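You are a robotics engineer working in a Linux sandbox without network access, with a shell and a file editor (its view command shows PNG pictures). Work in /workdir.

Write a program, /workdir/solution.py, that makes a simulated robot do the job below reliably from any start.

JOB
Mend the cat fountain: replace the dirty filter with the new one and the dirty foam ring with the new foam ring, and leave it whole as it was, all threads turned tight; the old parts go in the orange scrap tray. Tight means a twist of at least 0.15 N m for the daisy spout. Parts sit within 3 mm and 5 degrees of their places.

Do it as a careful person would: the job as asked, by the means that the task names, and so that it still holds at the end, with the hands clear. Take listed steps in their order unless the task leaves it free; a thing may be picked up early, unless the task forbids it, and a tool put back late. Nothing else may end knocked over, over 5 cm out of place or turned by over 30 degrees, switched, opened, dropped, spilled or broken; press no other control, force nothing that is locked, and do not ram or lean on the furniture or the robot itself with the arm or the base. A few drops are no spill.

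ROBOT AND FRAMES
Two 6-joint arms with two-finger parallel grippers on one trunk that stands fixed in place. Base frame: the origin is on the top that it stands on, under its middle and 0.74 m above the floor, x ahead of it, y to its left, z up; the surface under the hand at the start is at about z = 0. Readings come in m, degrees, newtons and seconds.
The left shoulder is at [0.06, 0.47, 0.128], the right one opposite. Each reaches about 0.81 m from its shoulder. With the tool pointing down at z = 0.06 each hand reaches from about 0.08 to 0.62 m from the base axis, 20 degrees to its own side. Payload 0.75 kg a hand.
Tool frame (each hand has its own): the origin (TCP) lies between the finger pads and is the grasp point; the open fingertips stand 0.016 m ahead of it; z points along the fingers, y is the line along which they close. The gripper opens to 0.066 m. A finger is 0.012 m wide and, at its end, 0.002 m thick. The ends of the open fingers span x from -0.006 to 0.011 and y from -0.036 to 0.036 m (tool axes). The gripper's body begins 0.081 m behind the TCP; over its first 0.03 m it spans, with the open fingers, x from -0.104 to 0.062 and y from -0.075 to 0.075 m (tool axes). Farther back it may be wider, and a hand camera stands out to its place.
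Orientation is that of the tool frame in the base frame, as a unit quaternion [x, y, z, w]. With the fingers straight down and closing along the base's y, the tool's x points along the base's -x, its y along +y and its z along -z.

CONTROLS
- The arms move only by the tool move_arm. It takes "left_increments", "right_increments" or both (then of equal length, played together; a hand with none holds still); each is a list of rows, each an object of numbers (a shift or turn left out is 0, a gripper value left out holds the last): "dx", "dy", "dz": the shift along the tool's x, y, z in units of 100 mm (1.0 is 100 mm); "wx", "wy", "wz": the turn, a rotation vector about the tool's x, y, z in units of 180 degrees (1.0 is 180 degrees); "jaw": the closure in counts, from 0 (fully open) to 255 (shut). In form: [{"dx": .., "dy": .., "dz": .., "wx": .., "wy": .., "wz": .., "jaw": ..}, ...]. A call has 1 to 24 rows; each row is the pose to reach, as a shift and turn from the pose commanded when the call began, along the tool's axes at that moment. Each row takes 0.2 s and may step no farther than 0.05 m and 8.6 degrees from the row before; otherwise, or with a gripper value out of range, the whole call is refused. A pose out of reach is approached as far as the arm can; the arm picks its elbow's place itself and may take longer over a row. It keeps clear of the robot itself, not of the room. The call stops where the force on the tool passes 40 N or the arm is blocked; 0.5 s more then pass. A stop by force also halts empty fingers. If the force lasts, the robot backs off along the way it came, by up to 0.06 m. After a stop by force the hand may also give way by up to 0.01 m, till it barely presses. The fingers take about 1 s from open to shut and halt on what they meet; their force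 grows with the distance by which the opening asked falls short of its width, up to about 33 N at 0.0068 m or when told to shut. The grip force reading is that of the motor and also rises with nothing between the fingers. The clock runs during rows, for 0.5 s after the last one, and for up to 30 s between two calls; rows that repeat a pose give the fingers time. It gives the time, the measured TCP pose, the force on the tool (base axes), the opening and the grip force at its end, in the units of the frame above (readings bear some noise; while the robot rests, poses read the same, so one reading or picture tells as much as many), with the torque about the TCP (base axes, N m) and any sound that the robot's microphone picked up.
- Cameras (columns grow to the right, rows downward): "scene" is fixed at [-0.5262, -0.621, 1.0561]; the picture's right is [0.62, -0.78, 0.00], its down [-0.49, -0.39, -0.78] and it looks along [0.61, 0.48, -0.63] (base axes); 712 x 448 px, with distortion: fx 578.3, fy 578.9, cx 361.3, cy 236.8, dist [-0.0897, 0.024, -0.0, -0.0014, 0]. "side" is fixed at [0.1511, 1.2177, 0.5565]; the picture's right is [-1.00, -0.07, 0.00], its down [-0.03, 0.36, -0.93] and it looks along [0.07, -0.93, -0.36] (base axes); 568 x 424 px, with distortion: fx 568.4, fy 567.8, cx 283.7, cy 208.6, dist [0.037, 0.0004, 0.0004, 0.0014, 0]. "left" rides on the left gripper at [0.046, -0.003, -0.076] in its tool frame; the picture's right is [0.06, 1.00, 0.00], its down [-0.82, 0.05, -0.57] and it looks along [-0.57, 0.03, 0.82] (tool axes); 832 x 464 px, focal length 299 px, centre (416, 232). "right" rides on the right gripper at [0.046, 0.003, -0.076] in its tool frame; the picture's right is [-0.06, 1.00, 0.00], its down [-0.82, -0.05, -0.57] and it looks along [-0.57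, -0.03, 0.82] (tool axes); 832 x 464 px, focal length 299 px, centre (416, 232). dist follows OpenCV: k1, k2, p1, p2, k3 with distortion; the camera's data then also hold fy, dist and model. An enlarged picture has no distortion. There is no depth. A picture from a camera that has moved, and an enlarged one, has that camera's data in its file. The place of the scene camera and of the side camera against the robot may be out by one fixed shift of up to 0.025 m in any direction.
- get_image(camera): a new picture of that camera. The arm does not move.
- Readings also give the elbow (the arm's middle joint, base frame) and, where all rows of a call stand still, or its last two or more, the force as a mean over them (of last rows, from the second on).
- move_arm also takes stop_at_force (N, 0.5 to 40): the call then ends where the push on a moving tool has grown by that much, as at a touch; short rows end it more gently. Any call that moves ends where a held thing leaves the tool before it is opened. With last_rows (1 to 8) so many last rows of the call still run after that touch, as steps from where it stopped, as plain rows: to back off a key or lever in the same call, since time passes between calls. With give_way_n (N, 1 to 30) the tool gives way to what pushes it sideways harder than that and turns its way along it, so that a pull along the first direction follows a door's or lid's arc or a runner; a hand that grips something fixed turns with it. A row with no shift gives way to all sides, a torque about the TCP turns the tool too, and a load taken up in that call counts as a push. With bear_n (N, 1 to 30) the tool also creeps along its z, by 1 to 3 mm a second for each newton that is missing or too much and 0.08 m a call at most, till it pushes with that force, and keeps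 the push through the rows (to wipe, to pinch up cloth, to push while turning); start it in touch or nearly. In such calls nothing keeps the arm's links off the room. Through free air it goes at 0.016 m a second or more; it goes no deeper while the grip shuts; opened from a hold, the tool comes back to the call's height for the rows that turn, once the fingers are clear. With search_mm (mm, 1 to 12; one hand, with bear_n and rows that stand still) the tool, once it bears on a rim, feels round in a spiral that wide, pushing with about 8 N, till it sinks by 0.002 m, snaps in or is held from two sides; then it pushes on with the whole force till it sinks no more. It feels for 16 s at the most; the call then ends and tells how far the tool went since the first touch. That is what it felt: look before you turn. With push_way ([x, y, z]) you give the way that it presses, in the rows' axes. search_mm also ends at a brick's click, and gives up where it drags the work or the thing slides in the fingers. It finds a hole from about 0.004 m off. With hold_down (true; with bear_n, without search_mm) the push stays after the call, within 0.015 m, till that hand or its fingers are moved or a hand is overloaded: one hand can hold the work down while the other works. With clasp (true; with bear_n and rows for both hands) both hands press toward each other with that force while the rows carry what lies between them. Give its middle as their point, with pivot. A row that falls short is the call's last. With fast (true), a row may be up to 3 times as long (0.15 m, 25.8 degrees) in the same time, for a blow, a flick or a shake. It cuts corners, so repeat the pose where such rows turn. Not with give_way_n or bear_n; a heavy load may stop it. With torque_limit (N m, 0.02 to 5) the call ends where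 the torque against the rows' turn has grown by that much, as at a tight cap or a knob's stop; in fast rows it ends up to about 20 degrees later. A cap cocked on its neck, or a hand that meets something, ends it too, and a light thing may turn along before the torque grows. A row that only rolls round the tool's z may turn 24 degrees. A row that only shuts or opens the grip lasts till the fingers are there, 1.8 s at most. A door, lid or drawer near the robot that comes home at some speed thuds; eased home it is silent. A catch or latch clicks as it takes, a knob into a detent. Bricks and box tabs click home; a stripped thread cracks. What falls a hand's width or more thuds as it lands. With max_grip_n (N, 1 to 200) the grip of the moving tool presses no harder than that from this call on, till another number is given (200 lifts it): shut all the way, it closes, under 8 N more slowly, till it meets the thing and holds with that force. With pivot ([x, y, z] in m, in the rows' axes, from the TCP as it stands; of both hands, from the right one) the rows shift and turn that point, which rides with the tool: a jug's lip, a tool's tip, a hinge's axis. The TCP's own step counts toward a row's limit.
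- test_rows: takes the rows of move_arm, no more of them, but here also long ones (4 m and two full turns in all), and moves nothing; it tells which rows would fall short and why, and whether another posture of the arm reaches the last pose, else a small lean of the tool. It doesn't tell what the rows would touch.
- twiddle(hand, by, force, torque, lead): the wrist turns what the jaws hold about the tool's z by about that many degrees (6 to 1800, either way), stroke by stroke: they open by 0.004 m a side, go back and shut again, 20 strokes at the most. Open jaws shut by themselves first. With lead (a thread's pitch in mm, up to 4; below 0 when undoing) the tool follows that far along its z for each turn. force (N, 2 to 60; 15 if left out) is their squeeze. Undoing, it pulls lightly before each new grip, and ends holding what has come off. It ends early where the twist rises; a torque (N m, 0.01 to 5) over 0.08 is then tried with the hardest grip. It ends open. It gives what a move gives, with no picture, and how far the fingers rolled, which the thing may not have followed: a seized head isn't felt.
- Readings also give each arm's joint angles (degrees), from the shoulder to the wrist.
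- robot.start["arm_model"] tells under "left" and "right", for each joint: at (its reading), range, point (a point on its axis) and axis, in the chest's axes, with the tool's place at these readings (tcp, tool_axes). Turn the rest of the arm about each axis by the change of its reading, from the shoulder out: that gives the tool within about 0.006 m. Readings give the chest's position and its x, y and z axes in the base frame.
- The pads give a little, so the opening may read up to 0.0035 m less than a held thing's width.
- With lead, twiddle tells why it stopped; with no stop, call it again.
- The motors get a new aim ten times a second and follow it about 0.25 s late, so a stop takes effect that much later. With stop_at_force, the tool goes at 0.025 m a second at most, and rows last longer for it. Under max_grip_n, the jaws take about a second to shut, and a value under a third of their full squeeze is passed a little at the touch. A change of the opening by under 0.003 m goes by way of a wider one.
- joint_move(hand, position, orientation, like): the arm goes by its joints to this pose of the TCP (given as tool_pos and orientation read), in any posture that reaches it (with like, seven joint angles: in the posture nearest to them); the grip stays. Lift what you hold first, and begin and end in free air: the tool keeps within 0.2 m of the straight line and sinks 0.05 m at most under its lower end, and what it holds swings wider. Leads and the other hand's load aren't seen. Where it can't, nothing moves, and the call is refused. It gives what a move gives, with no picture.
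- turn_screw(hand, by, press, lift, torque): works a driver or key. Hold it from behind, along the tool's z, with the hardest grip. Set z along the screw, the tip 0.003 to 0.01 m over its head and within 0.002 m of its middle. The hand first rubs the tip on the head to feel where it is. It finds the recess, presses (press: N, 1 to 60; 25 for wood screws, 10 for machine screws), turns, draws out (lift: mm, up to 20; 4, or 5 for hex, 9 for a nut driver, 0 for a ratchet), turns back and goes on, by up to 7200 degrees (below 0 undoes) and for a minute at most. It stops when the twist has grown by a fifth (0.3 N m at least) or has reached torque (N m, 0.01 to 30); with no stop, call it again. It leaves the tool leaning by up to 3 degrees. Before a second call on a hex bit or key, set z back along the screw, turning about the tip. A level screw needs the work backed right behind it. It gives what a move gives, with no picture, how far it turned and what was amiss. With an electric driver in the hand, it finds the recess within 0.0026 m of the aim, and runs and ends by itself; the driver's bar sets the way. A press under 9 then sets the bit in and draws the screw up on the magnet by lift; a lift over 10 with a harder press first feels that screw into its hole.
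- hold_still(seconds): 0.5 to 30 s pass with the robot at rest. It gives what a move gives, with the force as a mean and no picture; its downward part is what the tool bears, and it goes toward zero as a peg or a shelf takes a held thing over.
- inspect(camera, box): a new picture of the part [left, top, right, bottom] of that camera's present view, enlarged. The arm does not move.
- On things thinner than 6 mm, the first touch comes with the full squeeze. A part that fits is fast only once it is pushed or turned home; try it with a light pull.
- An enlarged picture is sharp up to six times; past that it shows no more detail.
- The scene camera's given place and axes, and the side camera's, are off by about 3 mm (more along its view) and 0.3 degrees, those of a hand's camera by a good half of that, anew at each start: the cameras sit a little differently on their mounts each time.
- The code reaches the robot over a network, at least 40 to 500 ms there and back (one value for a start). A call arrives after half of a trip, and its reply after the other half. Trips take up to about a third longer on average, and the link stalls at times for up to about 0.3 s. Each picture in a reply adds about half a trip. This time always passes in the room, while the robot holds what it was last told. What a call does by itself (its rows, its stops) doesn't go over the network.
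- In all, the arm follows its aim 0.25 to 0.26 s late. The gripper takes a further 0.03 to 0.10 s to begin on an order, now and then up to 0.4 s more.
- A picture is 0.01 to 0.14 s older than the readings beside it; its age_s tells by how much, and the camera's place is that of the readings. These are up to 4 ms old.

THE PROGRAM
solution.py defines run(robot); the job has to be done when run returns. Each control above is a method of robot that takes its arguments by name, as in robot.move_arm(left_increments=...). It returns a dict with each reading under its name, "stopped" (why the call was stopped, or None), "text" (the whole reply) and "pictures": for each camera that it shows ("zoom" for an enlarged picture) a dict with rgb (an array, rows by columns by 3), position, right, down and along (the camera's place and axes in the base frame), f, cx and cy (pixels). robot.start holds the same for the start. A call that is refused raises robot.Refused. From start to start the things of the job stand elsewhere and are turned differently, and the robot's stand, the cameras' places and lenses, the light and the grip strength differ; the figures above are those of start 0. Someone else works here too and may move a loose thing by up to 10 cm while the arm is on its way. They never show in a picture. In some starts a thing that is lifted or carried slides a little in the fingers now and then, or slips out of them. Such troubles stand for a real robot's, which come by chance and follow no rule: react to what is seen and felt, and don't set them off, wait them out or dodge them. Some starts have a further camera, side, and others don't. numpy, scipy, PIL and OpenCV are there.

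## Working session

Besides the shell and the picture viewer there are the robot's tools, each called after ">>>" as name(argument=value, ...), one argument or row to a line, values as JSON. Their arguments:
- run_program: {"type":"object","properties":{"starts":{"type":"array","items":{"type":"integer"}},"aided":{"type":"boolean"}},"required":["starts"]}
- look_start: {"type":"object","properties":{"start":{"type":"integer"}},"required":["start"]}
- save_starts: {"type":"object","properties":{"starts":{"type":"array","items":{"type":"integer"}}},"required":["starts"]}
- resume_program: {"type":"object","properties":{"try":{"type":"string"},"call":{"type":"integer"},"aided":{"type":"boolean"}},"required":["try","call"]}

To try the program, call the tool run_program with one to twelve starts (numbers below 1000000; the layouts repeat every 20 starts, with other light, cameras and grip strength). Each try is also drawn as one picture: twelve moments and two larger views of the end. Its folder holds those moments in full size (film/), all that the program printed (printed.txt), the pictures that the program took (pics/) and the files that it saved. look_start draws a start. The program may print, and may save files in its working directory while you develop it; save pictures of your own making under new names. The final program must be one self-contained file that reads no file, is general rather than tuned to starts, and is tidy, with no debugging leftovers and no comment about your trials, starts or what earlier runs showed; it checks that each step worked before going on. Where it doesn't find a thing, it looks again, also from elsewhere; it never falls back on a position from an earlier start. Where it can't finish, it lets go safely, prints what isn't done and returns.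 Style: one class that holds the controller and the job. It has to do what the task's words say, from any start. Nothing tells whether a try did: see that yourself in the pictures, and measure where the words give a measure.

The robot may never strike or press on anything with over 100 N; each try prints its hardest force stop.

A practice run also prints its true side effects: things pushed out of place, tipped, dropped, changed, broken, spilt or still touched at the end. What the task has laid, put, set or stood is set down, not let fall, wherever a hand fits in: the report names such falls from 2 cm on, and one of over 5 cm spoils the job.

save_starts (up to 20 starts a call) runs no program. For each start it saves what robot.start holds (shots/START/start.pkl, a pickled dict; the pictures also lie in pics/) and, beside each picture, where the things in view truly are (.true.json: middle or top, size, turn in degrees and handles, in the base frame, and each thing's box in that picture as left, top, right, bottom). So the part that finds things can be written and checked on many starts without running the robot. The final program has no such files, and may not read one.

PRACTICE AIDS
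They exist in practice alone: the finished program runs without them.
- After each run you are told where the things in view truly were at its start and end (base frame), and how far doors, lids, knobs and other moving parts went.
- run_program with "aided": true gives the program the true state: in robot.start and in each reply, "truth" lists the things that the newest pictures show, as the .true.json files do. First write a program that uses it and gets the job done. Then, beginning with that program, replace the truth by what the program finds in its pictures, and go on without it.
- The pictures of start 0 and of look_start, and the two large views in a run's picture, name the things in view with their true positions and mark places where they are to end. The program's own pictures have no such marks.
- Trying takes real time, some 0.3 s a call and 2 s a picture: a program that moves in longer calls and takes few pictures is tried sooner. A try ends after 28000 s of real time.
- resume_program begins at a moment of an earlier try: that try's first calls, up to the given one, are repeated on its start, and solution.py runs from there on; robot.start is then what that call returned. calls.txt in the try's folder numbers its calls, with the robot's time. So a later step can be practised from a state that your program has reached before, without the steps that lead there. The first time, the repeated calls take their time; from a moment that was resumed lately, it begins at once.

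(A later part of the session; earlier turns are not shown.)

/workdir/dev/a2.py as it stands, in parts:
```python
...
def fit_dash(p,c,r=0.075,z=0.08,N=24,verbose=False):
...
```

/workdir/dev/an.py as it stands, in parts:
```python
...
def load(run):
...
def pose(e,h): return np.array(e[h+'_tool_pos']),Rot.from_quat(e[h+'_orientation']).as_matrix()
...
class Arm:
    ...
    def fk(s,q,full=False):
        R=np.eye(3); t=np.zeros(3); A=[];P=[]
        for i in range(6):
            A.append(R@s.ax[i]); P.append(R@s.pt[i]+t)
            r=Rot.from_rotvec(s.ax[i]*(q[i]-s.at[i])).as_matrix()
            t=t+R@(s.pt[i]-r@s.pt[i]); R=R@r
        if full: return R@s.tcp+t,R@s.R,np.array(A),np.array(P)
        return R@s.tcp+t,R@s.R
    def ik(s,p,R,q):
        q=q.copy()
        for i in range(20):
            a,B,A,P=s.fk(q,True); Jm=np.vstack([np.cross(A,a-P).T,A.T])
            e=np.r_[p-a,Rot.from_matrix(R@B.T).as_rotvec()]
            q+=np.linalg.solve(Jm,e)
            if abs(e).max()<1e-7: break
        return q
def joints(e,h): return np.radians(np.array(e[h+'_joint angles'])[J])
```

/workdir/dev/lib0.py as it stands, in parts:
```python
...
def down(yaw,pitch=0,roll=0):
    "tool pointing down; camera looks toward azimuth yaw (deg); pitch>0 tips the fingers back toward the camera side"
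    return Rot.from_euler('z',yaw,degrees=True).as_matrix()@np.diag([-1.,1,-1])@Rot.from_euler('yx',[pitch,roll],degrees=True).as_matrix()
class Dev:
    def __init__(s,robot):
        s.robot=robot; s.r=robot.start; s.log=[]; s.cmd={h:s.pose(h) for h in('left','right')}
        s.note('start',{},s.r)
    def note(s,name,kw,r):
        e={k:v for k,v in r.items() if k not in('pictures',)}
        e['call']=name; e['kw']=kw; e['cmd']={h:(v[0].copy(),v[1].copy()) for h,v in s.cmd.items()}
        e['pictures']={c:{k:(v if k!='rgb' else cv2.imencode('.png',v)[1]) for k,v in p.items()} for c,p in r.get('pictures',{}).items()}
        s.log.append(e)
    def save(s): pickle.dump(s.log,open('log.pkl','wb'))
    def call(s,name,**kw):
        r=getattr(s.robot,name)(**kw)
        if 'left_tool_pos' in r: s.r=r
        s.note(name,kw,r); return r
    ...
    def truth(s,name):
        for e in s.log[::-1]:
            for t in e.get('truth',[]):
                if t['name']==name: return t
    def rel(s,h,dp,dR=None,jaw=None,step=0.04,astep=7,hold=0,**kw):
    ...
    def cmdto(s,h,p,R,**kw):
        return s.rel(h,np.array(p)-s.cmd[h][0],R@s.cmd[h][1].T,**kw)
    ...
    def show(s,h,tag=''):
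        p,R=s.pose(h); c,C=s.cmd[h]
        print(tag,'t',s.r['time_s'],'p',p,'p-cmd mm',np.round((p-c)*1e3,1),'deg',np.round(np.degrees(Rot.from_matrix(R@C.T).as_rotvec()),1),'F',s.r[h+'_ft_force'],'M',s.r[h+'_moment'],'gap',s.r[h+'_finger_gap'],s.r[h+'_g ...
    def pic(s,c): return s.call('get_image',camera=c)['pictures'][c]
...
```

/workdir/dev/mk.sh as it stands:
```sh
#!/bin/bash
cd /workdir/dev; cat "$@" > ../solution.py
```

```bash
cd /workdir/dev; cat > prof.py <<'E'
from an import *
from scipy.ndimage import map_coordinates, gaussian_filter
def proj(cam,P):
    Y=(P-cam['C'])@cam['Rc'].T
    return Y[...,:2]/Y[...,2:]*cam['f']+[cam['cx']-.5,cam['cy']-.5]
def profile(cams,c,rs,zs,n=90,facing=False):
    a=np.arange(n)*2*np.pi/n; tot=0
    r,z,A=np.meshgrid(rs,zs,a)
    P=np.stack([c[0]+r*np.cos(A),c[1]+r*np.sin(A),z],-1); T=np.stack([-np.sin(A),np.cos(A),0*A],-1)
    for cam in cams:
        im=cam['rgb'].astype(np.float32); u=proj(cam,P); t=proj(cam,P+1e-4*T)-u; t/=np.linalg.norm(t,axis=-1,keepdims=True)+1e-12
        nx,ny=t[...,1],-t[...,0]; s=0
        for ch in range(3):
            gx=gaussian_filter(im[...,ch],0.7,order=(0,1)); gy=gaussian_filter(im[...,ch],0.7,order=(1,0))
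            co=[u[...,1],u[...,0]]; X=map_coordinates(gx,co,order=1); Y=map_coordinates(gy,co,order=1)
            s=s+np.maximum(0,abs(X*nx+Y*ny)-2*abs(X*ny-Y*nx))
        tot=tot+(np.minimum(s/3,12)**0.7).mean(-1)
    return tot/len(cams)
def showprof(S,rs,zs,out,scale=4):
    im=np.clip((S/S.max())**1.5*255,0,255).astype(np.uint8)[::-1]
    im=cv2.applyColorMap(cv2.resize(im,None,fx=scale,fy=scale,interpolation=cv2.INTER_NEAREST),cv2.COLORMAP_INFERNO)
    for v in np.arange(0,0.2,0.01):
        if rs[0]<=v<=rs[-1]: x=int(((v-rs[0])/(rs[1]-rs[0])+.5)*scale); cv2.line(im,(x,0),(x,8),(255,255,255)); cv2.putText(im,str(round(v*1e3)),(x-8,22),0,.4,(255,255,255))
        if zs[0]<=v<=zs[-1]: y=int(((zs[-1]-v)/(zs[1]-zs[0])+.5)*scale); cv2.line(im,(0,y),(8,y),(255,255,255)); cv2.putText(im,str(round(v*1e3)),(10,y+4),0,.4,(255,255,255))
    cv2.imwrite(out,im)
def peaks(S,rs,zs,n=25):
    from scipy.ndimage import maximum_filter
    m=(S==maximum_filter(S,(7,3))); i,j=np.nonzero(m); o=np.argsort(-S[i,j])[:n]
    for k in o: print('r %.1f z %.1f  %.2f'%(rs[j[k]]*1e3,zs[i[k]]*1e3,S[i[k],j[k]]))
E
cat > a3.py <<'E'
from prof import *
from a2 import fit_dash
L=load('003'); h='left'; c=np.array([0.238,0.094,0]); cams=[]
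for e in L:
    if e['call']!='get_image': continue
    p=e['pictures'][h]
    D,a,Rc=fit_dash(p,c)
    for it in range(3):
        P=np.c_[c[0]+0.075*np.cos(a),c[1]+0.075*np.sin(a),np.full(len(a),0.08)]
        def res(x):
            Y=(P-p['position']-x[:3])@Rot.from_rotvec(x[3:]).as_matrix()@Rc.T
            return (Y[:,:2]/Y[:,2:]*p['f']+[p['cx'],p['cy']]-D).ravel()
        s=least_squares(res,np.zeros(6),loss='cauchy',f_scale=0.3); ok=abs(s.fun).reshape(-1,2).max(1)<0.5; D=D[ok]; a=a[ok]
    if len(a)>10 and s.fun.std()<0.1: cams.append(dict(p,C=p['position']+s.x[:3],Rc=Rc@Rot.from_rotvec(s.x[3:]).as_matrix().T))
print(len(cams))
rs=np.arange(0.001,0.105,0.0004); zs=np.arange(0.05,0.155,0.0005)
S=profile(cams,c,rs,zs,60); showprof(S,rs,zs,'../my/f.png'); peaks(S,rs,zs)
E
time python3 a3.py
```

```text
12
r 2.6 z 142.5  4.75
r 90.2 z 86.5  4.62
r 10.2 z 138.0  4.53
r 9.0 z 140.5  4.50
r 87.4 z 86.0  3.88
r 83.8 z 80.0  3.65
r 87.0 z 90.5  3.40
r 77.8 z 80.0  2.81
r 72.2 z 80.0  2.70
r 80.6 z 83.5  2.61
r 80.6 z 80.0  2.55
r 86.2 z 74.0  2.46
r 87.0 z 70.5  2.45
r 83.4 z 73.5  2.43
r 80.6 z 74.5  2.38
r 90.2 z 66.0  2.37
r 78.2 z 86.5  2.32
r 81.0 z 96.5  2.31
r 84.6 z 69.5  2.27
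r 90.2 z 70.5  2.25
r 89.8 z 62.5  2.23
r 85.8 z 63.0  2.23
r 83.0 z 66.5  2.18
r 78.6 z 82.5  2.18
r 89.4 z 54.0  2.16
real	0m41.408s
user	0m32.180s
sys	0m9.090s
```

View /workdir/my/f.png

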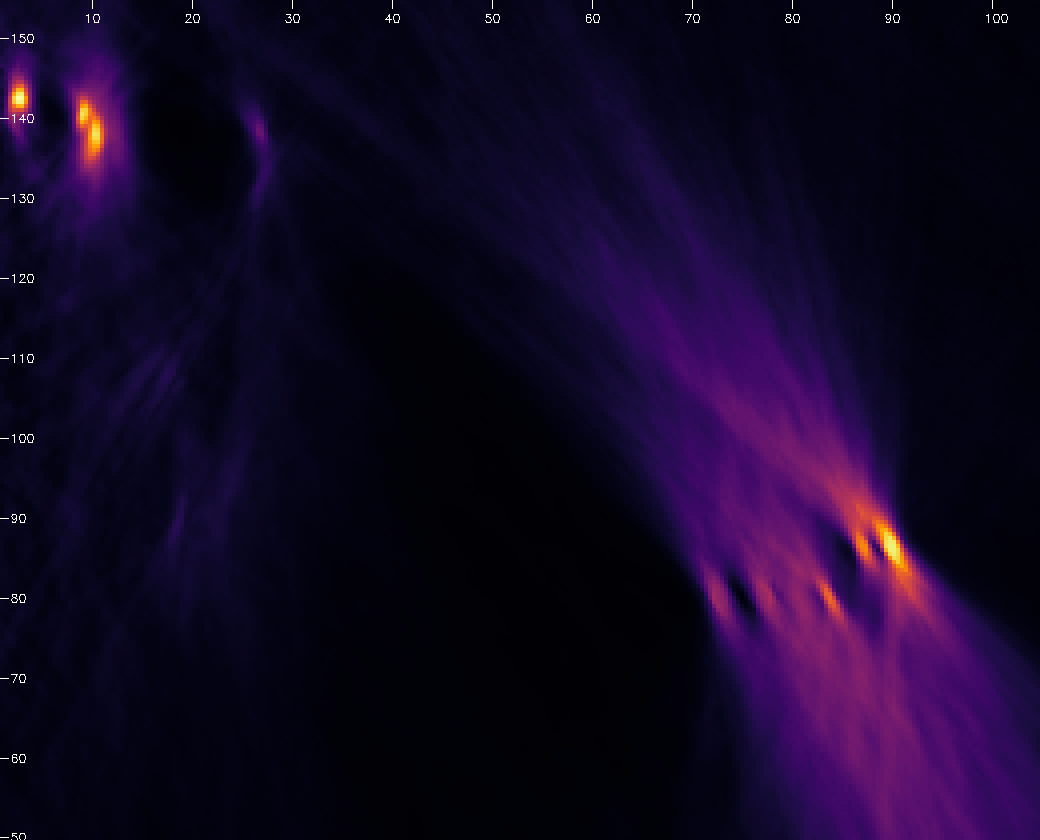

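```bash
cd /workdir/dev; cat > a4.py <<'E'
from an import *
L=load('003'); h='left'
arm=Arm(L[0]['arm_model'][h],np.array([0,0,0.128]))
M=[e for e in L if e['call']=='move_arm'][-32:]
S=[];T=[]
for e in M:
    q=joints(e,h); p,R=pose(e,h); a,B,A,P=arm.fk(q,True); Jm=np.vstack([np.cross(A,a-P).T,A.T])
    qc=arm.ik(*e['cmd'][h],q); qm=arm.ik(p,R,q)
    tau=-Jm.T@np.r_[e[h+'_ft_force'],e[h+'_moment']]
    S.append(qc-qm); T.append(tau)
    print(np.round(np.degrees(qc-qm),2),np.round(tau,2))
S=np.array(S);T=np.array(T)
for i in range(6): print(i,np.polyfit(S[:,i],T[:,i],1))
E
python3 a4.py
```

```text
[-0.04 -0.99  0.41 -0.07 -0.6  -0.18] [-0.7  -0.37  1.55 -0.44  1.27 -0.05]
[ 0.   -1.34  0.79 -0.13 -0.73 -0.14] [-0.55  0.49  4.33 -0.33  2.78 -0.04]
[-0.08 -1.36  0.91 -0.12 -0.83 -0.23] [-0.25  0.73  4.76 -0.2   2.95  0.02]
[-0.08 -1.3   0.74 -0.12 -0.72 -0.22] [-0.55  0.16  4.52 -0.37  3.06 -0.03]
[-0.02 -1.39  0.8  -0.12 -0.69 -0.16] [-0.25  0.33  4.4  -0.24  2.89 -0.05]
[ 0.11 -1.01  0.31 -0.12 -0.57 -0.03] [-0.13 -1.45 -0.12 -0.08  0.77  0.  ]
[ 0.24 -0.68 -0.1  -0.12 -0.49  0.1 ] [ 0.46 -1.59 -1.2   0.2  -0.03  0.03]
[ 0.27 -0.24 -0.09 -0.11 -0.28  0.04] [-0.01 -1.61 -2.99 -0.01 -1.12  0.03]
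[ 0.34  0.16 -0.05 -0.12 -0.3   0.1 ] [ 0.7  -1.42 -3.56  0.28 -1.66  0.  ]
[ 0.29  0.52 -0.14 -0.1  -0.31  0.14] [ 0.4  -1.42 -4.37  0.21 -2.27  0.02]
[ 0.3   0.82 -0.22 -0.07 -0.28  0.15] [ 0.32 -1.13 -4.57  0.14 -2.57  0.04]
[ 0.26  0.89 -0.31 -0.07 -0.27  0.11] [ 0.03 -0.77 -4.14  0.04 -2.37  0.05]
[ 0.27  0.8   0.03 -0.07 -0.51  0.18] [ 0.38 -1.11 -4.78  0.23 -2.69  0.05]
[ 0.19  0.46  0.52 -0.17 -0.6   0.11] [ 0.14  0.09 -1.63  0.1  -1.06  0.06]
[ 0.06  0.02  0.88 -0.1  -0.83 -0.02] [-0.29  1.45  2.67 -0.17  1.05  0.02]
[-0.03 -0.31  0.87 -0.09 -0.91 -0.11] [-0.35  1.24  2.74 -0.22  1.15 -0.01]
[ 0.02 -0.3   0.45 -0.09 -0.51 -0.12] [-0.55 -0.14  0.13 -0.32  0.33 -0.04]
[ 0.03 -0.31  0.1  -0.11 -0.4  -0.11] [-0.36 -1.62 -2.81 -0.23 -1.01 -0.04]
[ 0.02 -0.31 -0.1  -0.08 -0.35 -0.12] [ 0.11 -1.92 -2.78  0.02 -0.82  0.  ]
[-0.03 -0.39  0.02 -0.08 -0.4  -0.12] [-0.58 -1.62 -1.87 -0.26 -0.3   0.03]
[ 0.02 -0.37  0.13 -0.08 -0.52  0.03] [-0.03 -1.57 -3.1  -0.07 -1.28 -0.02]
[ 0.05 -0.29  0.46 -0.11 -0.77  0.06] [-0.55 -0.76 -0.18 -0.33  0.03 -0.03]
[ 0.05 -0.31  0.85 -0.09 -0.89  0.06] [-0.01  1.52  2.83  0.06  1.19  0.03]
[ 0.03 -0.18  0.88 -0.1  -0.64  0.04] [-0.02  2.25  3.74  0.07  1.64  0.02]
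[ 0.01 -0.22  0.8  -0.06 -0.68  0.02] [-0.12  1.24  3.14 -0.07  1.47  0.05]
[ 0.04 -0.29  0.83 -0.09 -0.89  0.05] [-0.19  1.1   3.11 -0.13  1.53  0.03]
[ 0.09 -0.2   0.92 -0.12 -0.92  0.11] [-0.17  1.32  2.82 -0.06  1.19  0.03]
[ 0.04 -0.2   0.91 -0.06 -0.8   0.05] [-0.25  1.54  2.97 -0.13  1.17  0.07]
[ 0.06 -0.18  0.92 -0.06 -0.84  0.07] [-0.22  1.63  3.08 -0.18  1.19  0.01]
[ 0.06 -0.2   0.55 -0.06 -0.44  0.07] [-0.36  0.52  1.42 -0.18  0.92  0.02]
[ 0.07 -0.16  0.14 -0.09 -0.34  0.09] [-0.02 -1.51 -2.77 -0.03 -1.04  0.02]
[ 0.12 -0.16  0.01 -0.15 -0.3   0.14] [-0.25 -2.08 -3.33 -0.08 -1.14  0.04]
0 [130.6563  -0.3273]
1 [-20.3696  -0.303 ]
2 [407.9116  -2.8125]
3 [-18.1752  -0.1175]
4 [-330.9602   -3.1331]
5 [10.8051  0.0107]
```

```bash
cd /workdir/dev; python3 - <<'E'
an=open('an.py').read()
arm=an[an.index('J=[0'):]
l=open('lib0.py').read()
l=l.replace('class Dev:',arm+'class Dev:')
l=l.replace("        s.note('start',{},s.r)\n","""        s.note('start',{},s.r)
        import os
        if 'arm_model' in s.r: s.model=s.r['arm_model']
        else: s.model=pickle.load(open('/workdir/shots/0/start.pkl','rb'))['arm_model']
        s.arm={h:Arm(s.model[h],np.array([0,0,0.128])) for h in s.cmd}
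    def park(s,h):
        p=s.cmd[h][0]
        if p[2]<0.24: s.rel(h,[0,0,0.24-p[2]])
        s.cmdto(h,[0.28,0.47 if h=='left' else -0.47,0.25],down(0))
""")
open('lib0.py','w').write(l)
E
cat > e2.py <<'E'
def main(d):
    c=np.array(d.truth('cat fountain')['centre']); rng=np.random.default_rng(1)
    d.park('right'); d.park('left')
    for h in ('left','right'):
        sh=np.array([0.06,0.47 if h=='left' else -0.47]); n=0; arm=d.arm[h]
        for k in range(5000):
            a=np.degrees(np.arctan2(*(c[:2]-sh)[::-1]))+rng.uniform(-75,75); back=rng.uniform(0.0,0.2); z=rng.uniform(0.175,0.27)
            p=np.r_[c[:2]-back*np.array([np.cos(np.radians(a)),np.sin(np.radians(a))]),z]
            R=down(a,rng.uniform(-15,15),rng.uniform(-10,10))
            if np.linalg.norm(p[:2])<0.19 or p[0]>0.33 or np.linalg.norm(p[:2]-sh)<0.2: continue
            cam=p+R@[0.046,0,-0.076]; v=R.T@(c+[0,0,.03]-cam); ang=np.degrees(np.arctan2(-v[0],v[2]))
            if not 12<ang<38: continue
            try: q=arm.ik(p,R,joints(d.r,h))
            except Exception: continue
            if np.linalg.norm(arm.fk(q)[0]-p)>1e-4 or np.degrees(q[2])<25 or np.degrees(q[4])>120 or abs(np.degrees(q[5]))>150 or abs(np.degrees(q[3]))>60: continue
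            d.cmdto(h,p,R,hold=2); d.show(h,k); d.pic(h); n+=1
            if n>=24: break
        d.park(h)
E
./mk.sh lib0.py e2.py
```

```text
(no output)
```

>>> run_program(
  starts=[6,26,11,19],
  aided=true,
)

```text
start 6: the program ran to its end; ended at 123 s after 102 calls; force stops 0; side effects: none; picture: runs/004_start6/film.png
truly, at the start (base frame, m): cat fountain middle [0.195, 0.025, 0.047], turned -37.0 degrees; new foam ring middle [0.126, 0.18, 0.009], turned -112.0 degrees; new filter middle [0.156, 0.236, 0.007], turned -89.0 degrees; drinking dish middle [0.195, 0.025, 0.084], turned -37.0 degrees; daisy spout middle [0.195, 0.025, 0.111], turned -37.0 degrees; orange scrap tray top [0.21, -0.26, 0.004], turned -90.0 degrees; leaflet middle [0.486, -0.015, 0.133], turned -77.0 degrees; orange scrap tray middle [0.21, -0.26, 0.013], turned -90.0 degrees
truly, at the end (base frame, m): cat fountain middle [0.195, 0.025, 0.047], turned -37.0 degrees; new foam ring middle [0.126, 0.18, 0.009], turned -112.0 degrees; new filter middle [0.156, 0.236, 0.007], turned -89.0 degrees; drinking dish middle [0.195, 0.025, 0.084], turned -37.0 degrees; daisy spout middle [0.195, 0.025, 0.111], turned -37.0 degrees; orange scrap tray top [0.21, -0.26, 0.004], turned -90.0 degrees; orange scrap tray middle [0.21, -0.26, 0.013], turned -90.0 degrees; watering can middle [0.59, -0.46, 0.106], turned -90.0 degrees; small scrubbing brush middle [0.579, 0.503, 0.042], turned -75.0 degrees
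[65.8, 13.3, 0.0, 79.1, 11.9, 83.1, -29.2]
59 t 92.1 p [ 0.2594 -0.019   0.2248] p-cmd mm [-1.6 -2.3  2.6] deg [ 0.2 -0.5 -0.2] F [-9.9, -17.2, -9.2] M [0.25, -0.25, -0.06] gap 0.0661 0.2 q [62.6, 22.2, 0.0, 60.8, 8.7, 89.4, -85.1]
64 t 95.0 p [ 0.1939 -0.0743  0.1725] p-cmd mm [ 2.   1.1 -6.1] deg [-0.8 -0.2  0.2] F [4.9, 13.9, 3.7] M [-0.41, 0.12, 0.04] gap 0.0661 0.1 q [70.0, 4.9, 0.0, 95.3, 2.9, 69.1, -19.2]
65 t 97.3 p [ 0.2472 -0.0441  0.1775] p-cmd mm [-1.2 -1.1  2.1] deg [ 0.2 -0.3  0. ] F [-7.2, -14.3, -7.0] M [0.36, -0.16, -0.03] gap 0.0661 0.1 q [64.0, 15.2, 0.0, 80.1, 5.4, 76.1, -65.5]
68 t 98.9 p [ 0.2189 -0.0143  0.2242] p-cmd mm [ 0.9 -2.4  2. ] deg [ 0.3 -0.6 -0.1] F [-7.6, -17.2, -8.7] M [0.33, -0.24, -0.02] gap 0.0661 0.0 q [67.0, 19.5, 0.0, 65.0, 9.2, 87.8, -54.6]
71 t 100.8 p [ 0.256  -0.016   0.2022] p-cmd mm [-0.3 -0.4  3.3] deg [ 0.4 -0.4 -0.2] F [-11.5, -19.2, -8.7] M [0.36, -0.16, -0.07] gap 0.0661 0.0 q [62.1, 27.9, 0.0, 55.9, 11.5, 95.6, -82.9]
73 t 103.5 p [ 0.2083 -0.136   0.2602] p-cmd mm [ 0.4  2.4 -3.4] deg [-0.4 -0.1  0.1] F [6.4, 11.4, 7.2] M [-0.14, 0.11, 0.02] gap 0.0661 0.1 q [66.7, -6.3, 0.0, 91.9, -1.2, 82.8, -28.5]
74 t 105.7 p [ 0.2178 -0.0211  0.206 ] p-cmd mm [ 1.3 -2.3  3. ] deg [ 0.3 -0.7 -0.3] F [-6.5, -24.5, -11.2] M [0.42, -0.04, 0.05] gap 0.0661 0.0 q [73.8, 35.0, 0.0, 43.3, -8.4, 113.0, -44.8]
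76 t 108.0 p [ 0.1791 -0.0938  0.2293] p-cmd mm [ 2.3  0.5 -6.5] deg [-0.8 -0.   0.2] F [3.8, 15.5, 7.5] M [-0.37, 0.18, -0.04] gap 0.0661 0.1 q [76.3, 5.3, 0.0, 83.6, -7.7, 89.2, -5.5]
80 t 110.5 p [ 0.2464 -0.0452  0.204 ] p-cmd mm [-3. -3.  3.] deg [-0.2 -0.3 -0.1] F [-6.4, -12.9, -5.1] M [-0.42, 0.09, -0.05] gap 0.0661 0.1 q [66.6, 13.2, 0.0, 78.1, -0.8, 77.9, -62.7]
83 t 112.3 p [ 0.2251 -0.0343  0.2486] p-cmd mm [-0.5 -3.4  3.4] deg [ 0.4 -0.7  0.1] F [-7.8, -18.7, -10.9] M [0.32, -0.23, -0.02] gap 0.0661 0.0 q [67.0, 23.4, 0.0, 53.5, 5.3, 103.2, -50.5]
86 t 114.0 p [0.2025 0.0083 0.1892] p-cmd mm [ 1.4 -2.3  1.1] deg [-0.1 -0.4  0.1] F [-3.4, -21.0, -7.0] M [-0.28, 0.16, 0.01] gap 0.0661 0.2 q [76.7, 33.0, 0.0, 49.4, -8.3, 101.1, -37.6]
103 t 115.9 p [ 0.2856 -0.093   0.2609] p-cmd mm [ 4.3  2.6 -6.4] deg [-0.6  0.1  0. ] F [10.8, 15.0, 6.1] M [0.07, -0.15, -0.04] gap 0.0661 0.0 q [52.7, 14.3, 0.0, 66.0, 14.2, 96.8, -70.6]
108 t 117.7 p [ 0.2592 -0.0361  0.1813] p-cmd mm [ 2.5 -5.6  3.1] deg [ 0.1 -0.1 -0.3] F [-7.8, -15.4, -5.4] M [-0.31, 0.26, 0.06] gap 0.0661 0.0 q [61.0, 25.3, 0.0, 63.9, 10.3, 92.6, -76.1]

start 26: the program ran to its end; ended at 181 s after 102 calls; force stops 0; side effects: none; picture: runs/004_start26/film.png
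truly, at the start (base frame, m): cat fountain middle [0.195, 0.025, 0.047], turned -37.0 degrees; new foam ring middle [0.125, 0.18, 0.009], turned -112.0 degrees; new filter middle [0.156, 0.236, 0.007], turned -89.0 degrees; drinking dish middle [0.195, 0.025, 0.084], turned -37.0 degrees; daisy spout middle [0.195, 0.025, 0.111], turned -37.0 degrees; orange scrap tray top [0.21, -0.26, 0.004], turned -90.0 degrees; leaflet middle [0.486, -0.015, 0.133], turned -77.0 degrees; orange scrap tray middle [0.21, -0.26, 0.013], turned -90.0 degrees
truly, at the end (base frame, m): cat fountain middle [0.195, 0.025, 0.047], turned -37.0 degrees; new foam ring middle [0.125, 0.18, 0.009], turned -112.0 degrees; new filter middle [0.156, 0.236, 0.007], turned -89.0 degrees; drinking dish middle [0.195, 0.025, 0.084], turned -37.0 degrees; daisy spout middle [0.195, 0.025, 0.111], turned -37.0 degrees; orange scrap tray top [0.21, -0.26, 0.004], turned -90.0 degrees; orange scrap tray middle [0.21, -0.26, 0.013], turned -90.0 degrees; watering can middle [0.59, -0.46, 0.106], turned -90.0 degrees; small scrubbing brush middle [0.579, 0.503, 0.042], turned -75.0 degrees
066 0.0 q [66.4, 13.0, 0.0, 80.1, 11.5, 82.0, -28.6]
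59 t 134.3 p [ 0.2591 -0.0185  0.2254] p-cmd mm [-1.9 -1.8  3.2] deg [ 0.1 -0.1 -0. ] F [-8.3, -16.7, -11.0] M [0.4, -0.08, -0.06] gap 0.066 0.0 q [62.6, 22.4, 0.0, 60.2, 8.9, 89.9, -85.2]
64 t 138.4 p [ 0.1933 -0.0749  0.1734] p-cmd mm [ 1.4  0.5 -5.2] deg [-0.9 -0.3 -0.1] F [3.3, 9.2, 1.7] M [-0.15, 0.12, 0.05] gap 0.066 0.0 q [70.1, 4.8, 0.0, 95.3, 2.8, 69.2, -18.9]
65 t 141.8 p [ 0.2471 -0.0446  0.1778] p-cmd mm [-1.3 -1.6  2.4] deg [ 0.2 -0.5 -0.2] F [-7.5, -13.6, -5.8] M [0.36, -0.22, -0.07] gap 0.066 0.0 q [64.1, 14.9, 0.0, 80.4, 5.2, 75.9, -65.2]
68 t 144.3 p [ 0.2202 -0.0162  0.225 ] p-cmd mm [ 2.2 -4.3  2.8] deg [-0.  -0.7  0.1] F [-6.3, -17.8, -8.7] M [0.36, -0.26, -0.05] gap 0.066 0.0 q [66.8, 19.5, 0.0, 64.9, 9.1, 88.2, -55.0]
71 t 147.3 p [ 0.2559 -0.0172  0.2021] p-cmd mm [-0.4 -1.6  3.2] deg [ 0.2 -0.7 -0.2] F [-5.1, -10.0, -4.6] M [0.13, -0.13, -0.08] gap 0.066 0.1 q [62.1, 27.7, 0.0, 56.2, 11.3, 95.6, -83.0]
73 t 151.2 p [ 0.2084 -0.1364  0.2612] p-cmd mm [ 0.5  2.  -2.4] deg [-0.2 -0.1 -0.1] F [5.1, 11.1, 4.6] M [0.37, -0.07, 0.03] gap 0.066 0.0 q [66.6, -6.5, 0.0, 92.0, -1.0, 82.7, -28.5]
74 t 154.5 p [ 0.2163 -0.021   0.2057] p-cmd mm [-0.2 -2.2  2.7] deg [ 0.2 -0.2 -0.4] F [-6.6, -24.5, -11.5] M [0.43, -0.06, 0.06] gap 0.066 0.0 q [73.9, 35.1, 0.0, 43.3, -7.9, 113.2, -44.6]
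76 t 158.0 p [ 0.1768 -0.0925  0.2299] p-cmd mm [-0.   1.8 -5.9] deg [-1.  -0.   0.1] F [3.6, 14.7, 6.1] M [-0.39, 0.2, -0.05] gap 0.066 0.1 q [76.8, 5.6, 0.0, 83.0, -7.8, 89.8, -5.0]
80 t 161.8 p [ 0.2479 -0.0439  0.2029] p-cmd mm [-1.5 -1.7  1.9] deg [-0.4 -0.6 -0. ] F [-6.8, -13.8, -4.6] M [-0.36, 0.07, -0.06] gap 0.066 0.1 q [66.7, 13.5, 0.0, 77.8, -1.1, 77.9, -62.7]
83 t 164.7 p [ 0.2261 -0.0314  0.2479] p-cmd mm [ 0.5 -0.5  2.7] deg [ 0.2 -0.4  0.1] F [-8.0, -19.6, -12.2] M [0.34, -0.23, -0.03] gap 0.066 0.0 q [67.0, 24.6, 0.0, 51.8, 5.4, 104.1, -50.4]
86 t 167.6 p [0.2026 0.009  0.1901] p-cmd mm [ 1.5 -1.6  2. ] deg [-0.2 -0.3  0.2] F [-4.6, -21.2, -7.3] M [-0.12, 0.11, 0.02] gap 0.066 0.1 q [76.7, 33.4, 0.0, 48.6, -8.2, 101.6, -37.7]
103 t 170.6 p [ 0.2828 -0.0907  0.261 ] p-cmd mm [ 1.5  4.9 -6.3] deg [-0.6  0.1 -0.3] F [9.6, 14.9, 6.6] M [0.25, -0.31, -0.16] gap 0.066 0.1 q [53.2, 14.3, 0.0, 66.1, 14.3, 96.6, -69.9]
108 t 173.5 p [ 0.2541 -0.0316  0.1819] p-cmd mm [-2.6 -1.1  3.7] deg [-0.3 -0.2 -0.3] F [-7.5, -16.3, -4.7] M [-0.31, 0.26, 0.07] gap 0.066 0.1 q [61.9, 26.0, 0.0, 62.7, 10.0, 93.2, -75.1]

start 11: the program ran to its end; ended at 141 s after 102 calls; force stops 0; side effects: none; picture: runs/004_start11/film.png
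truly, at the start (base frame, m): cat fountain middle [0.252, 0.061, 0.047], turned -104.0 degrees; new foam ring middle [0.103, 0.21, 0.009], turned -71.0 degrees; new filter middle [0.171, 0.244, 0.007], turned -86.0 degrees; drinking dish middle [0.252, 0.061, 0.084], turned -104.0 degrees; daisy spout middle [0.252, 0.061, 0.111], turned -104.0 degrees; orange scrap tray top [0.16, -0.26, 0.004], turned -90.0 degrees; leaflet middle [0.507, -0.021, 0.133], turned -83.0 degrees; orange scrap tray middle [0.16, -0.26, 0.013], turned -90.0 degrees; small scrubbing brush middle [0.529, 0.503, 0.042], turned -75.0 degrees
truly, at the end (base frame, m): cat fountain middle [0.252, 0.061, 0.047], turned -104.0 degrees; new foam ring middle [0.103, 0.21, 0.009], turned -71.0 degrees; new filter middle [0.171, 0.244, 0.007], turned -86.0 degrees; drinking dish middle [0.252, 0.061, 0.084], turned -104.0 degrees; daisy spout middle [0.252, 0.061, 0.111], turned -104.0 degrees; orange scrap tray top [0.16, -0.26, 0.004], turned -90.0 degrees; watering can middle [0.54, -0.46, 0.106], turned -90.0 degrees; small scrubbing brush middle [0.529, 0.503, 0.042], turned -75.0 degrees; orange scrap tray middle [0.16, -0.26, 0.013], turned -90.0 degrees
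 -0.12] gap 0.0662 0.1 q [56.8, 36.1, 0.0, 42.1, 14.8, 100.6, -68.2]
61 t 105.8 p [0.214  0.0265 0.2414] p-cmd mm [-0.1 -0.3 -4.5] deg [-0.6  0.1  0. ] F [-3.6, -13.3, -9.3] M [0.33, -0.02, 0.02] gap 0.0662 0.1 q [70.8, 31.5, 0.0, 41.9, 5.1, 99.5, 30.3]
62 t 107.7 p [0.2118 0.013  0.2339] p-cmd mm [ 1.2  2.6 -9.2] deg [-0.9 -0.2 -0.4] F [5.5, 18.4, 7.5] M [0.12, 0.04, 0.0] gap 0.0662 0.1 q [75.0, 31.7, 0.0, 42.8, -6.3, 103.0, 22.9]
65 t 109.4 p [ 0.1925 -0.0417  0.2147] p-cmd mm [-0.7  1.5 -7.7] deg [-1.3 -0.1 -0.1] F [4.1, 18.2, 5.7] M [-0.33, 0.02, -0.06] gap 0.0662 0.0 q [74.9, 17.6, 0.0, 69.0, -4.7, 93.1, 14.1]
69 t 111.5 p [ 0.2289 -0.0928  0.2164] p-cmd mm [ 0.6  2.1 -6.3] deg [-1.2  0.1 -0.1] F [6.7, 12.8, 4.6] M [-0.3, 0.1, 0.0] gap 0.0662 0.1 q [61.1, 7.5, 0.0, 83.5, 9.9, 85.2, -20.0]
71 t 113.4 p [ 0.2558 -0.0113  0.1989] p-cmd mm [ 3.2 -1.1  3.6] deg [-0.1 -0.5 -0.4] F [-7.4, -15.3, -6.8] M [0.24, -0.22, -0.12] gap 0.0662 0.0 q [62.2, 25.1, 0.0, 61.3, 11.6, 88.8, -26.9]
78 t 116.3 p [0.3129 0.0132 0.2255] p-cmd mm [-1.6 -0.9  3.3] deg [ 0.1 -0.3 -0.1] F [-12.4, -19.3, -10.7] M [0.32, -0.07, -0.07] gap 0.0662 0.0 q [59.2, 38.7, 0.0, 32.6, 8.7, 100.9, -82.1]
81 t 121.2 p [0.1881 0.0379 0.1814] p-cmd mm [ 1.6  0.1 -1.5] deg [-0.3 -0.6 -0.1] F [-3.3, -13.0, -6.2] M [0.3, -0.13, 0.04] gap 0.0662 0.1 q [74.1, 37.5, 0.0, 42.7, 4.8, 100.3, 55.3]
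83 t 124.5 p [ 0.2405 -0.0384  0.1699] p-cmd mm [-0.3  0.4 -8.7] deg [-1.4  0.2 -0.1] F [5.6, 15.0, 3.6] M [-0.35, 0.06, -0.01] gap 0.0662 0.0 q [66.2, 14.9, 0.0, 82.0, 2.8, 73.0, -18.0]
84 t 127.0 p [ 0.2987 -0.0122  0.1785] p-cmd mm [-1.1 -1.1  3.1] deg [-0.  -0.2 -0.3] F [-9.2, -14.6, -5.4] M [0.22, -0.21, -0.03] gap 0.0662 0.0 q [60.5, 26.2, 0.0, 63.0, 5.2, 82.2, -63.5]
87 t 128.7 p [0.274  0.0196 0.2235] p-cmd mm [ 2.1 -2.7  1.3] deg [-0.  -0.6 -0.1] F [-9.5, -18.9, -10.5] M [0.26, -0.26, -0.03] gap 0.0662 0.1 q [63.0, 34.0, 0.0, 41.5, 9.2, 96.9, -52.6]
92 t 131.1 p [ 0.2519 -0.1007  0.258 ] p-cmd mm [ 0.2  2.2 -5.6] deg [-1.   0.1  0.4] F [6.7, 11.7, 4.3] M [-0.21, 0.2, 0.02] gap 0.0662 0.1 q [63.2, 3.9, 0.0, 80.2, -1.4, 84.9, -27.7]
95 t 133.0 p [ 0.2258 -0.0597  0.2397] p-cmd mm [ 1.5 -3.3  3.9] deg [ 0.5 -0.2  0.1] F [-3.4, -12.8, -7.1] M [0.33, -0.06, 0.08] gap 0.0662 0.1 q [71.4, 14.4, 0.0, 69.1, -7.7, 93.3, -6.2]
99 t 135.7 p [ 0.2989 -0.013   0.2044] p-cmd mm [-1.9 -2.6  3.4] deg [-0.1 -0.1 -0.2] F [-8.0, -13.6, -4.9] M [-0.32, 0.1, -0.02] gap 0.0662 0.1 q [62.7, 24.6, 0.0, 60.7, -0.8, 83.9, -62.0]

start 19: the program ran to its end; ended at 135 s after 101 calls; force stops 0; side effects: none; picture: runs/004_start19/film.png
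truly, at the start (base frame, m): cat fountain middle [0.197, -0.046, 0.047], turned -110.0 degrees; new foam ring middle [0.298, 0.17, 0.009], turned -101.0 degrees; new filter middle [0.317, 0.268, 0.007], turned -101.0 degrees; drinking dish middle [0.197, -0.046, 0.084], turned -110.0 degrees; daisy spout middle [0.197, -0.046, 0.111], turned -110.0 degrees; orange scrap tray top [0.26, -0.31, 0.004], turned -90.0 degrees; leaflet middle [0.525, 0.069, 0.133], turned -78.0 degrees; orange scrap tray middle [0.26, -0.31, 0.013], turned -90.0 degrees
truly, at the end (base frame, m): cat fountain middle [0.197, -0.046, 0.047], turned -110.0 degrees; new foam ring middle [0.298, 0.17, 0.009], turned -101.0 degrees; new filter middle [0.317, 0.268, 0.007], turned -101.0 degrees; drinking dish middle [0.197, -0.046, 0.084], turned -110.0 degrees; daisy spout middle [0.197, -0.046, 0.111], turned -110.0 degrees; orange scrap tray top [0.26, -0.31, 0.004], turned -90.0 degrees; orange scrap tray middle [0.26, -0.31, 0.013], turned -90.0 degrees; watering can middle [0.64, -0.51, 0.106], turned -90.0 degrees; small scrubbing brush middle [0.629, 0.453, 0.042], turned -75.0 degrees
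.066 0.1 q [67.9, 17.7, 0.0, 60.8, -1.5, 109.7, -51.1]
26 t 101.7 p [ 0.2024 -0.2083  0.2602] p-cmd mm [ 0.1  1.6 -3.4] deg [-0.8  0.2  0.2] F [5.8, 10.5, 5.9] M [-0.35, 0.24, 0.03] gap 0.066 0.1 q [61.8, -18.7, 0.0, 104.0, -0.6, 83.5, -30.9]
27 t 104.0 p [ 0.2164 -0.0924  0.2055] p-cmd mm [-0.  -1.7  2.5] deg [ 0.4 -0.4 -0.3] F [-5.2, -15.9, -6.9] M [0.45, -0.05, 0.05] gap 0.066 0.1 q [71.2, 17.7, 0.0, 71.6, -7.7, 102.3, -43.2]
29 t 106.5 p [ 0.1744 -0.1622  0.2303] p-cmd mm [ 1.1  2.1 -5.5] deg [-1.2 -0.   0.3] F [3.9, 12.2, 5.9] M [-0.36, 0.2, -0.01] gap 0.066 0.1 q [74.4, -7.1, 0.0, 98.0, -7.9, 87.6, -4.5]
33 t 109.2 p [ 0.2459 -0.1184  0.2029] p-cmd mm [-2.4 -2.7  1.9] deg [-0.  -0.2 -0. ] F [-7.1, -9.6, -1.7] M [-0.42, 0.16, -0.03] gap 0.066 0.1 q [62.3, 0.3, 0.0, 95.2, -0.3, 73.6, -64.3]
34 t 111.3 p [ 0.2105 -0.0576  0.2068] p-cmd mm [ 0.6 -0.9  1.9] deg [ 0.3 -0.3 -0.2] F [-5.3, -17.3, -7.6] M [0.43, -0.06, 0.0] gap 0.066 0.0 q [71.4, 24.0, 0.0, 61.2, -3.2, 105.3, -70.1]
36 t 113.7 p [ 0.2259 -0.1003  0.2347] p-cmd mm [  0.9   2.9 -10.5] deg [-1.5  0.3  0.7] F [6.6, 15.2, 6.1] M [-0.38, 0.07, 0.05] gap 0.066 0.0 q [63.3, 10.7, 0.0, 75.2, 5.1, 96.5, -52.8]
37 t 117.0 p [ 0.1783 -0.0749  0.1835] p-cmd mm [ 0.5 -1.3  1.4] deg [ 0.4 -0.6 -0. ] F [-3.9, -15.9, -5.2] M [0.39, -0.05, 0.03] gap 0.066 0.0 q [75.1, 19.4, 0.0, 73.1, -3.6, 100.0, 20.4]
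38 t 119.1 p [ 0.1412 -0.1697  0.2511] p-cmd mm [-0.3  2.3 -5.9] deg [-1.5  0.  -0.4] F [3.5, 11.5, 7.2] M [-0.28, 0.14, -0.09] gap 0.066 0.1 q [78.2, -9.8, 0.0, 96.7, -5.2, 92.1, 11.9]
39 t 121.8 p [ 0.2001 -0.0611  0.1896] p-cmd mm [-2.3 -0.5  1.5] deg [ 0.2 -0.4  0.3] F [-4.3, -14.0, -6.0] M [0.41, -0.07, 0.02] gap 0.066 0.0 q [74.8, 16.7, 0.0, 75.4, -8.1, 91.3, -35.4]
42 t 124.1 p [ 0.1947 -0.0606  0.2358] p-cmd mm [-0.9 -0.3  1.7] deg [ 0.2 -0.5  0.3] F [-6.9, -15.9, -8.9] M [0.37, -0.26, -0.02] gap 0.066 0.1 q [69.7, 21.4, 0.0, 59.6, 4.7, 107.7, -14.4]
51 t 126.2 p [ 0.1777 -0.0914  0.2579] p-cmd mm [ 1.8  3.1 -8.9] deg [-1.4  0.   0.1] F [7.1, 15.1, 7.2] M [-0.33, 0.22, 0.09] gap 0.066 0.1 q [70.1, 6.1, 0.0, 76.9, 5.2, 94.9, 4.2]
52 t 128.2 p [ 0.1273 -0.1701  0.2436] p-cmd mm [ 0.5  1.4 -4.6] deg [-1.  -0.6  0.2] F [1.8, 11.5, 5.7] M [-0.38, 0.14, -0.03] gap 0.066 0.0 q [86.2, -14.4, 0.0, 103.7, -13.6, 84.7, 24.7]
53 t 130.8 p [ 0.1971 -0.0592  0.2572] p-cmd mm [-1.7 -0.8  2.6] deg [ 0.2 -0.6  0.3] F [-4.9, -19.2, -10.1] M [0.41, -0.07, 0.05] gap 0.066 0.1 q [77.0, 23.7, 0.0, 52.7, -12.9, 113.6, -24.9]
```

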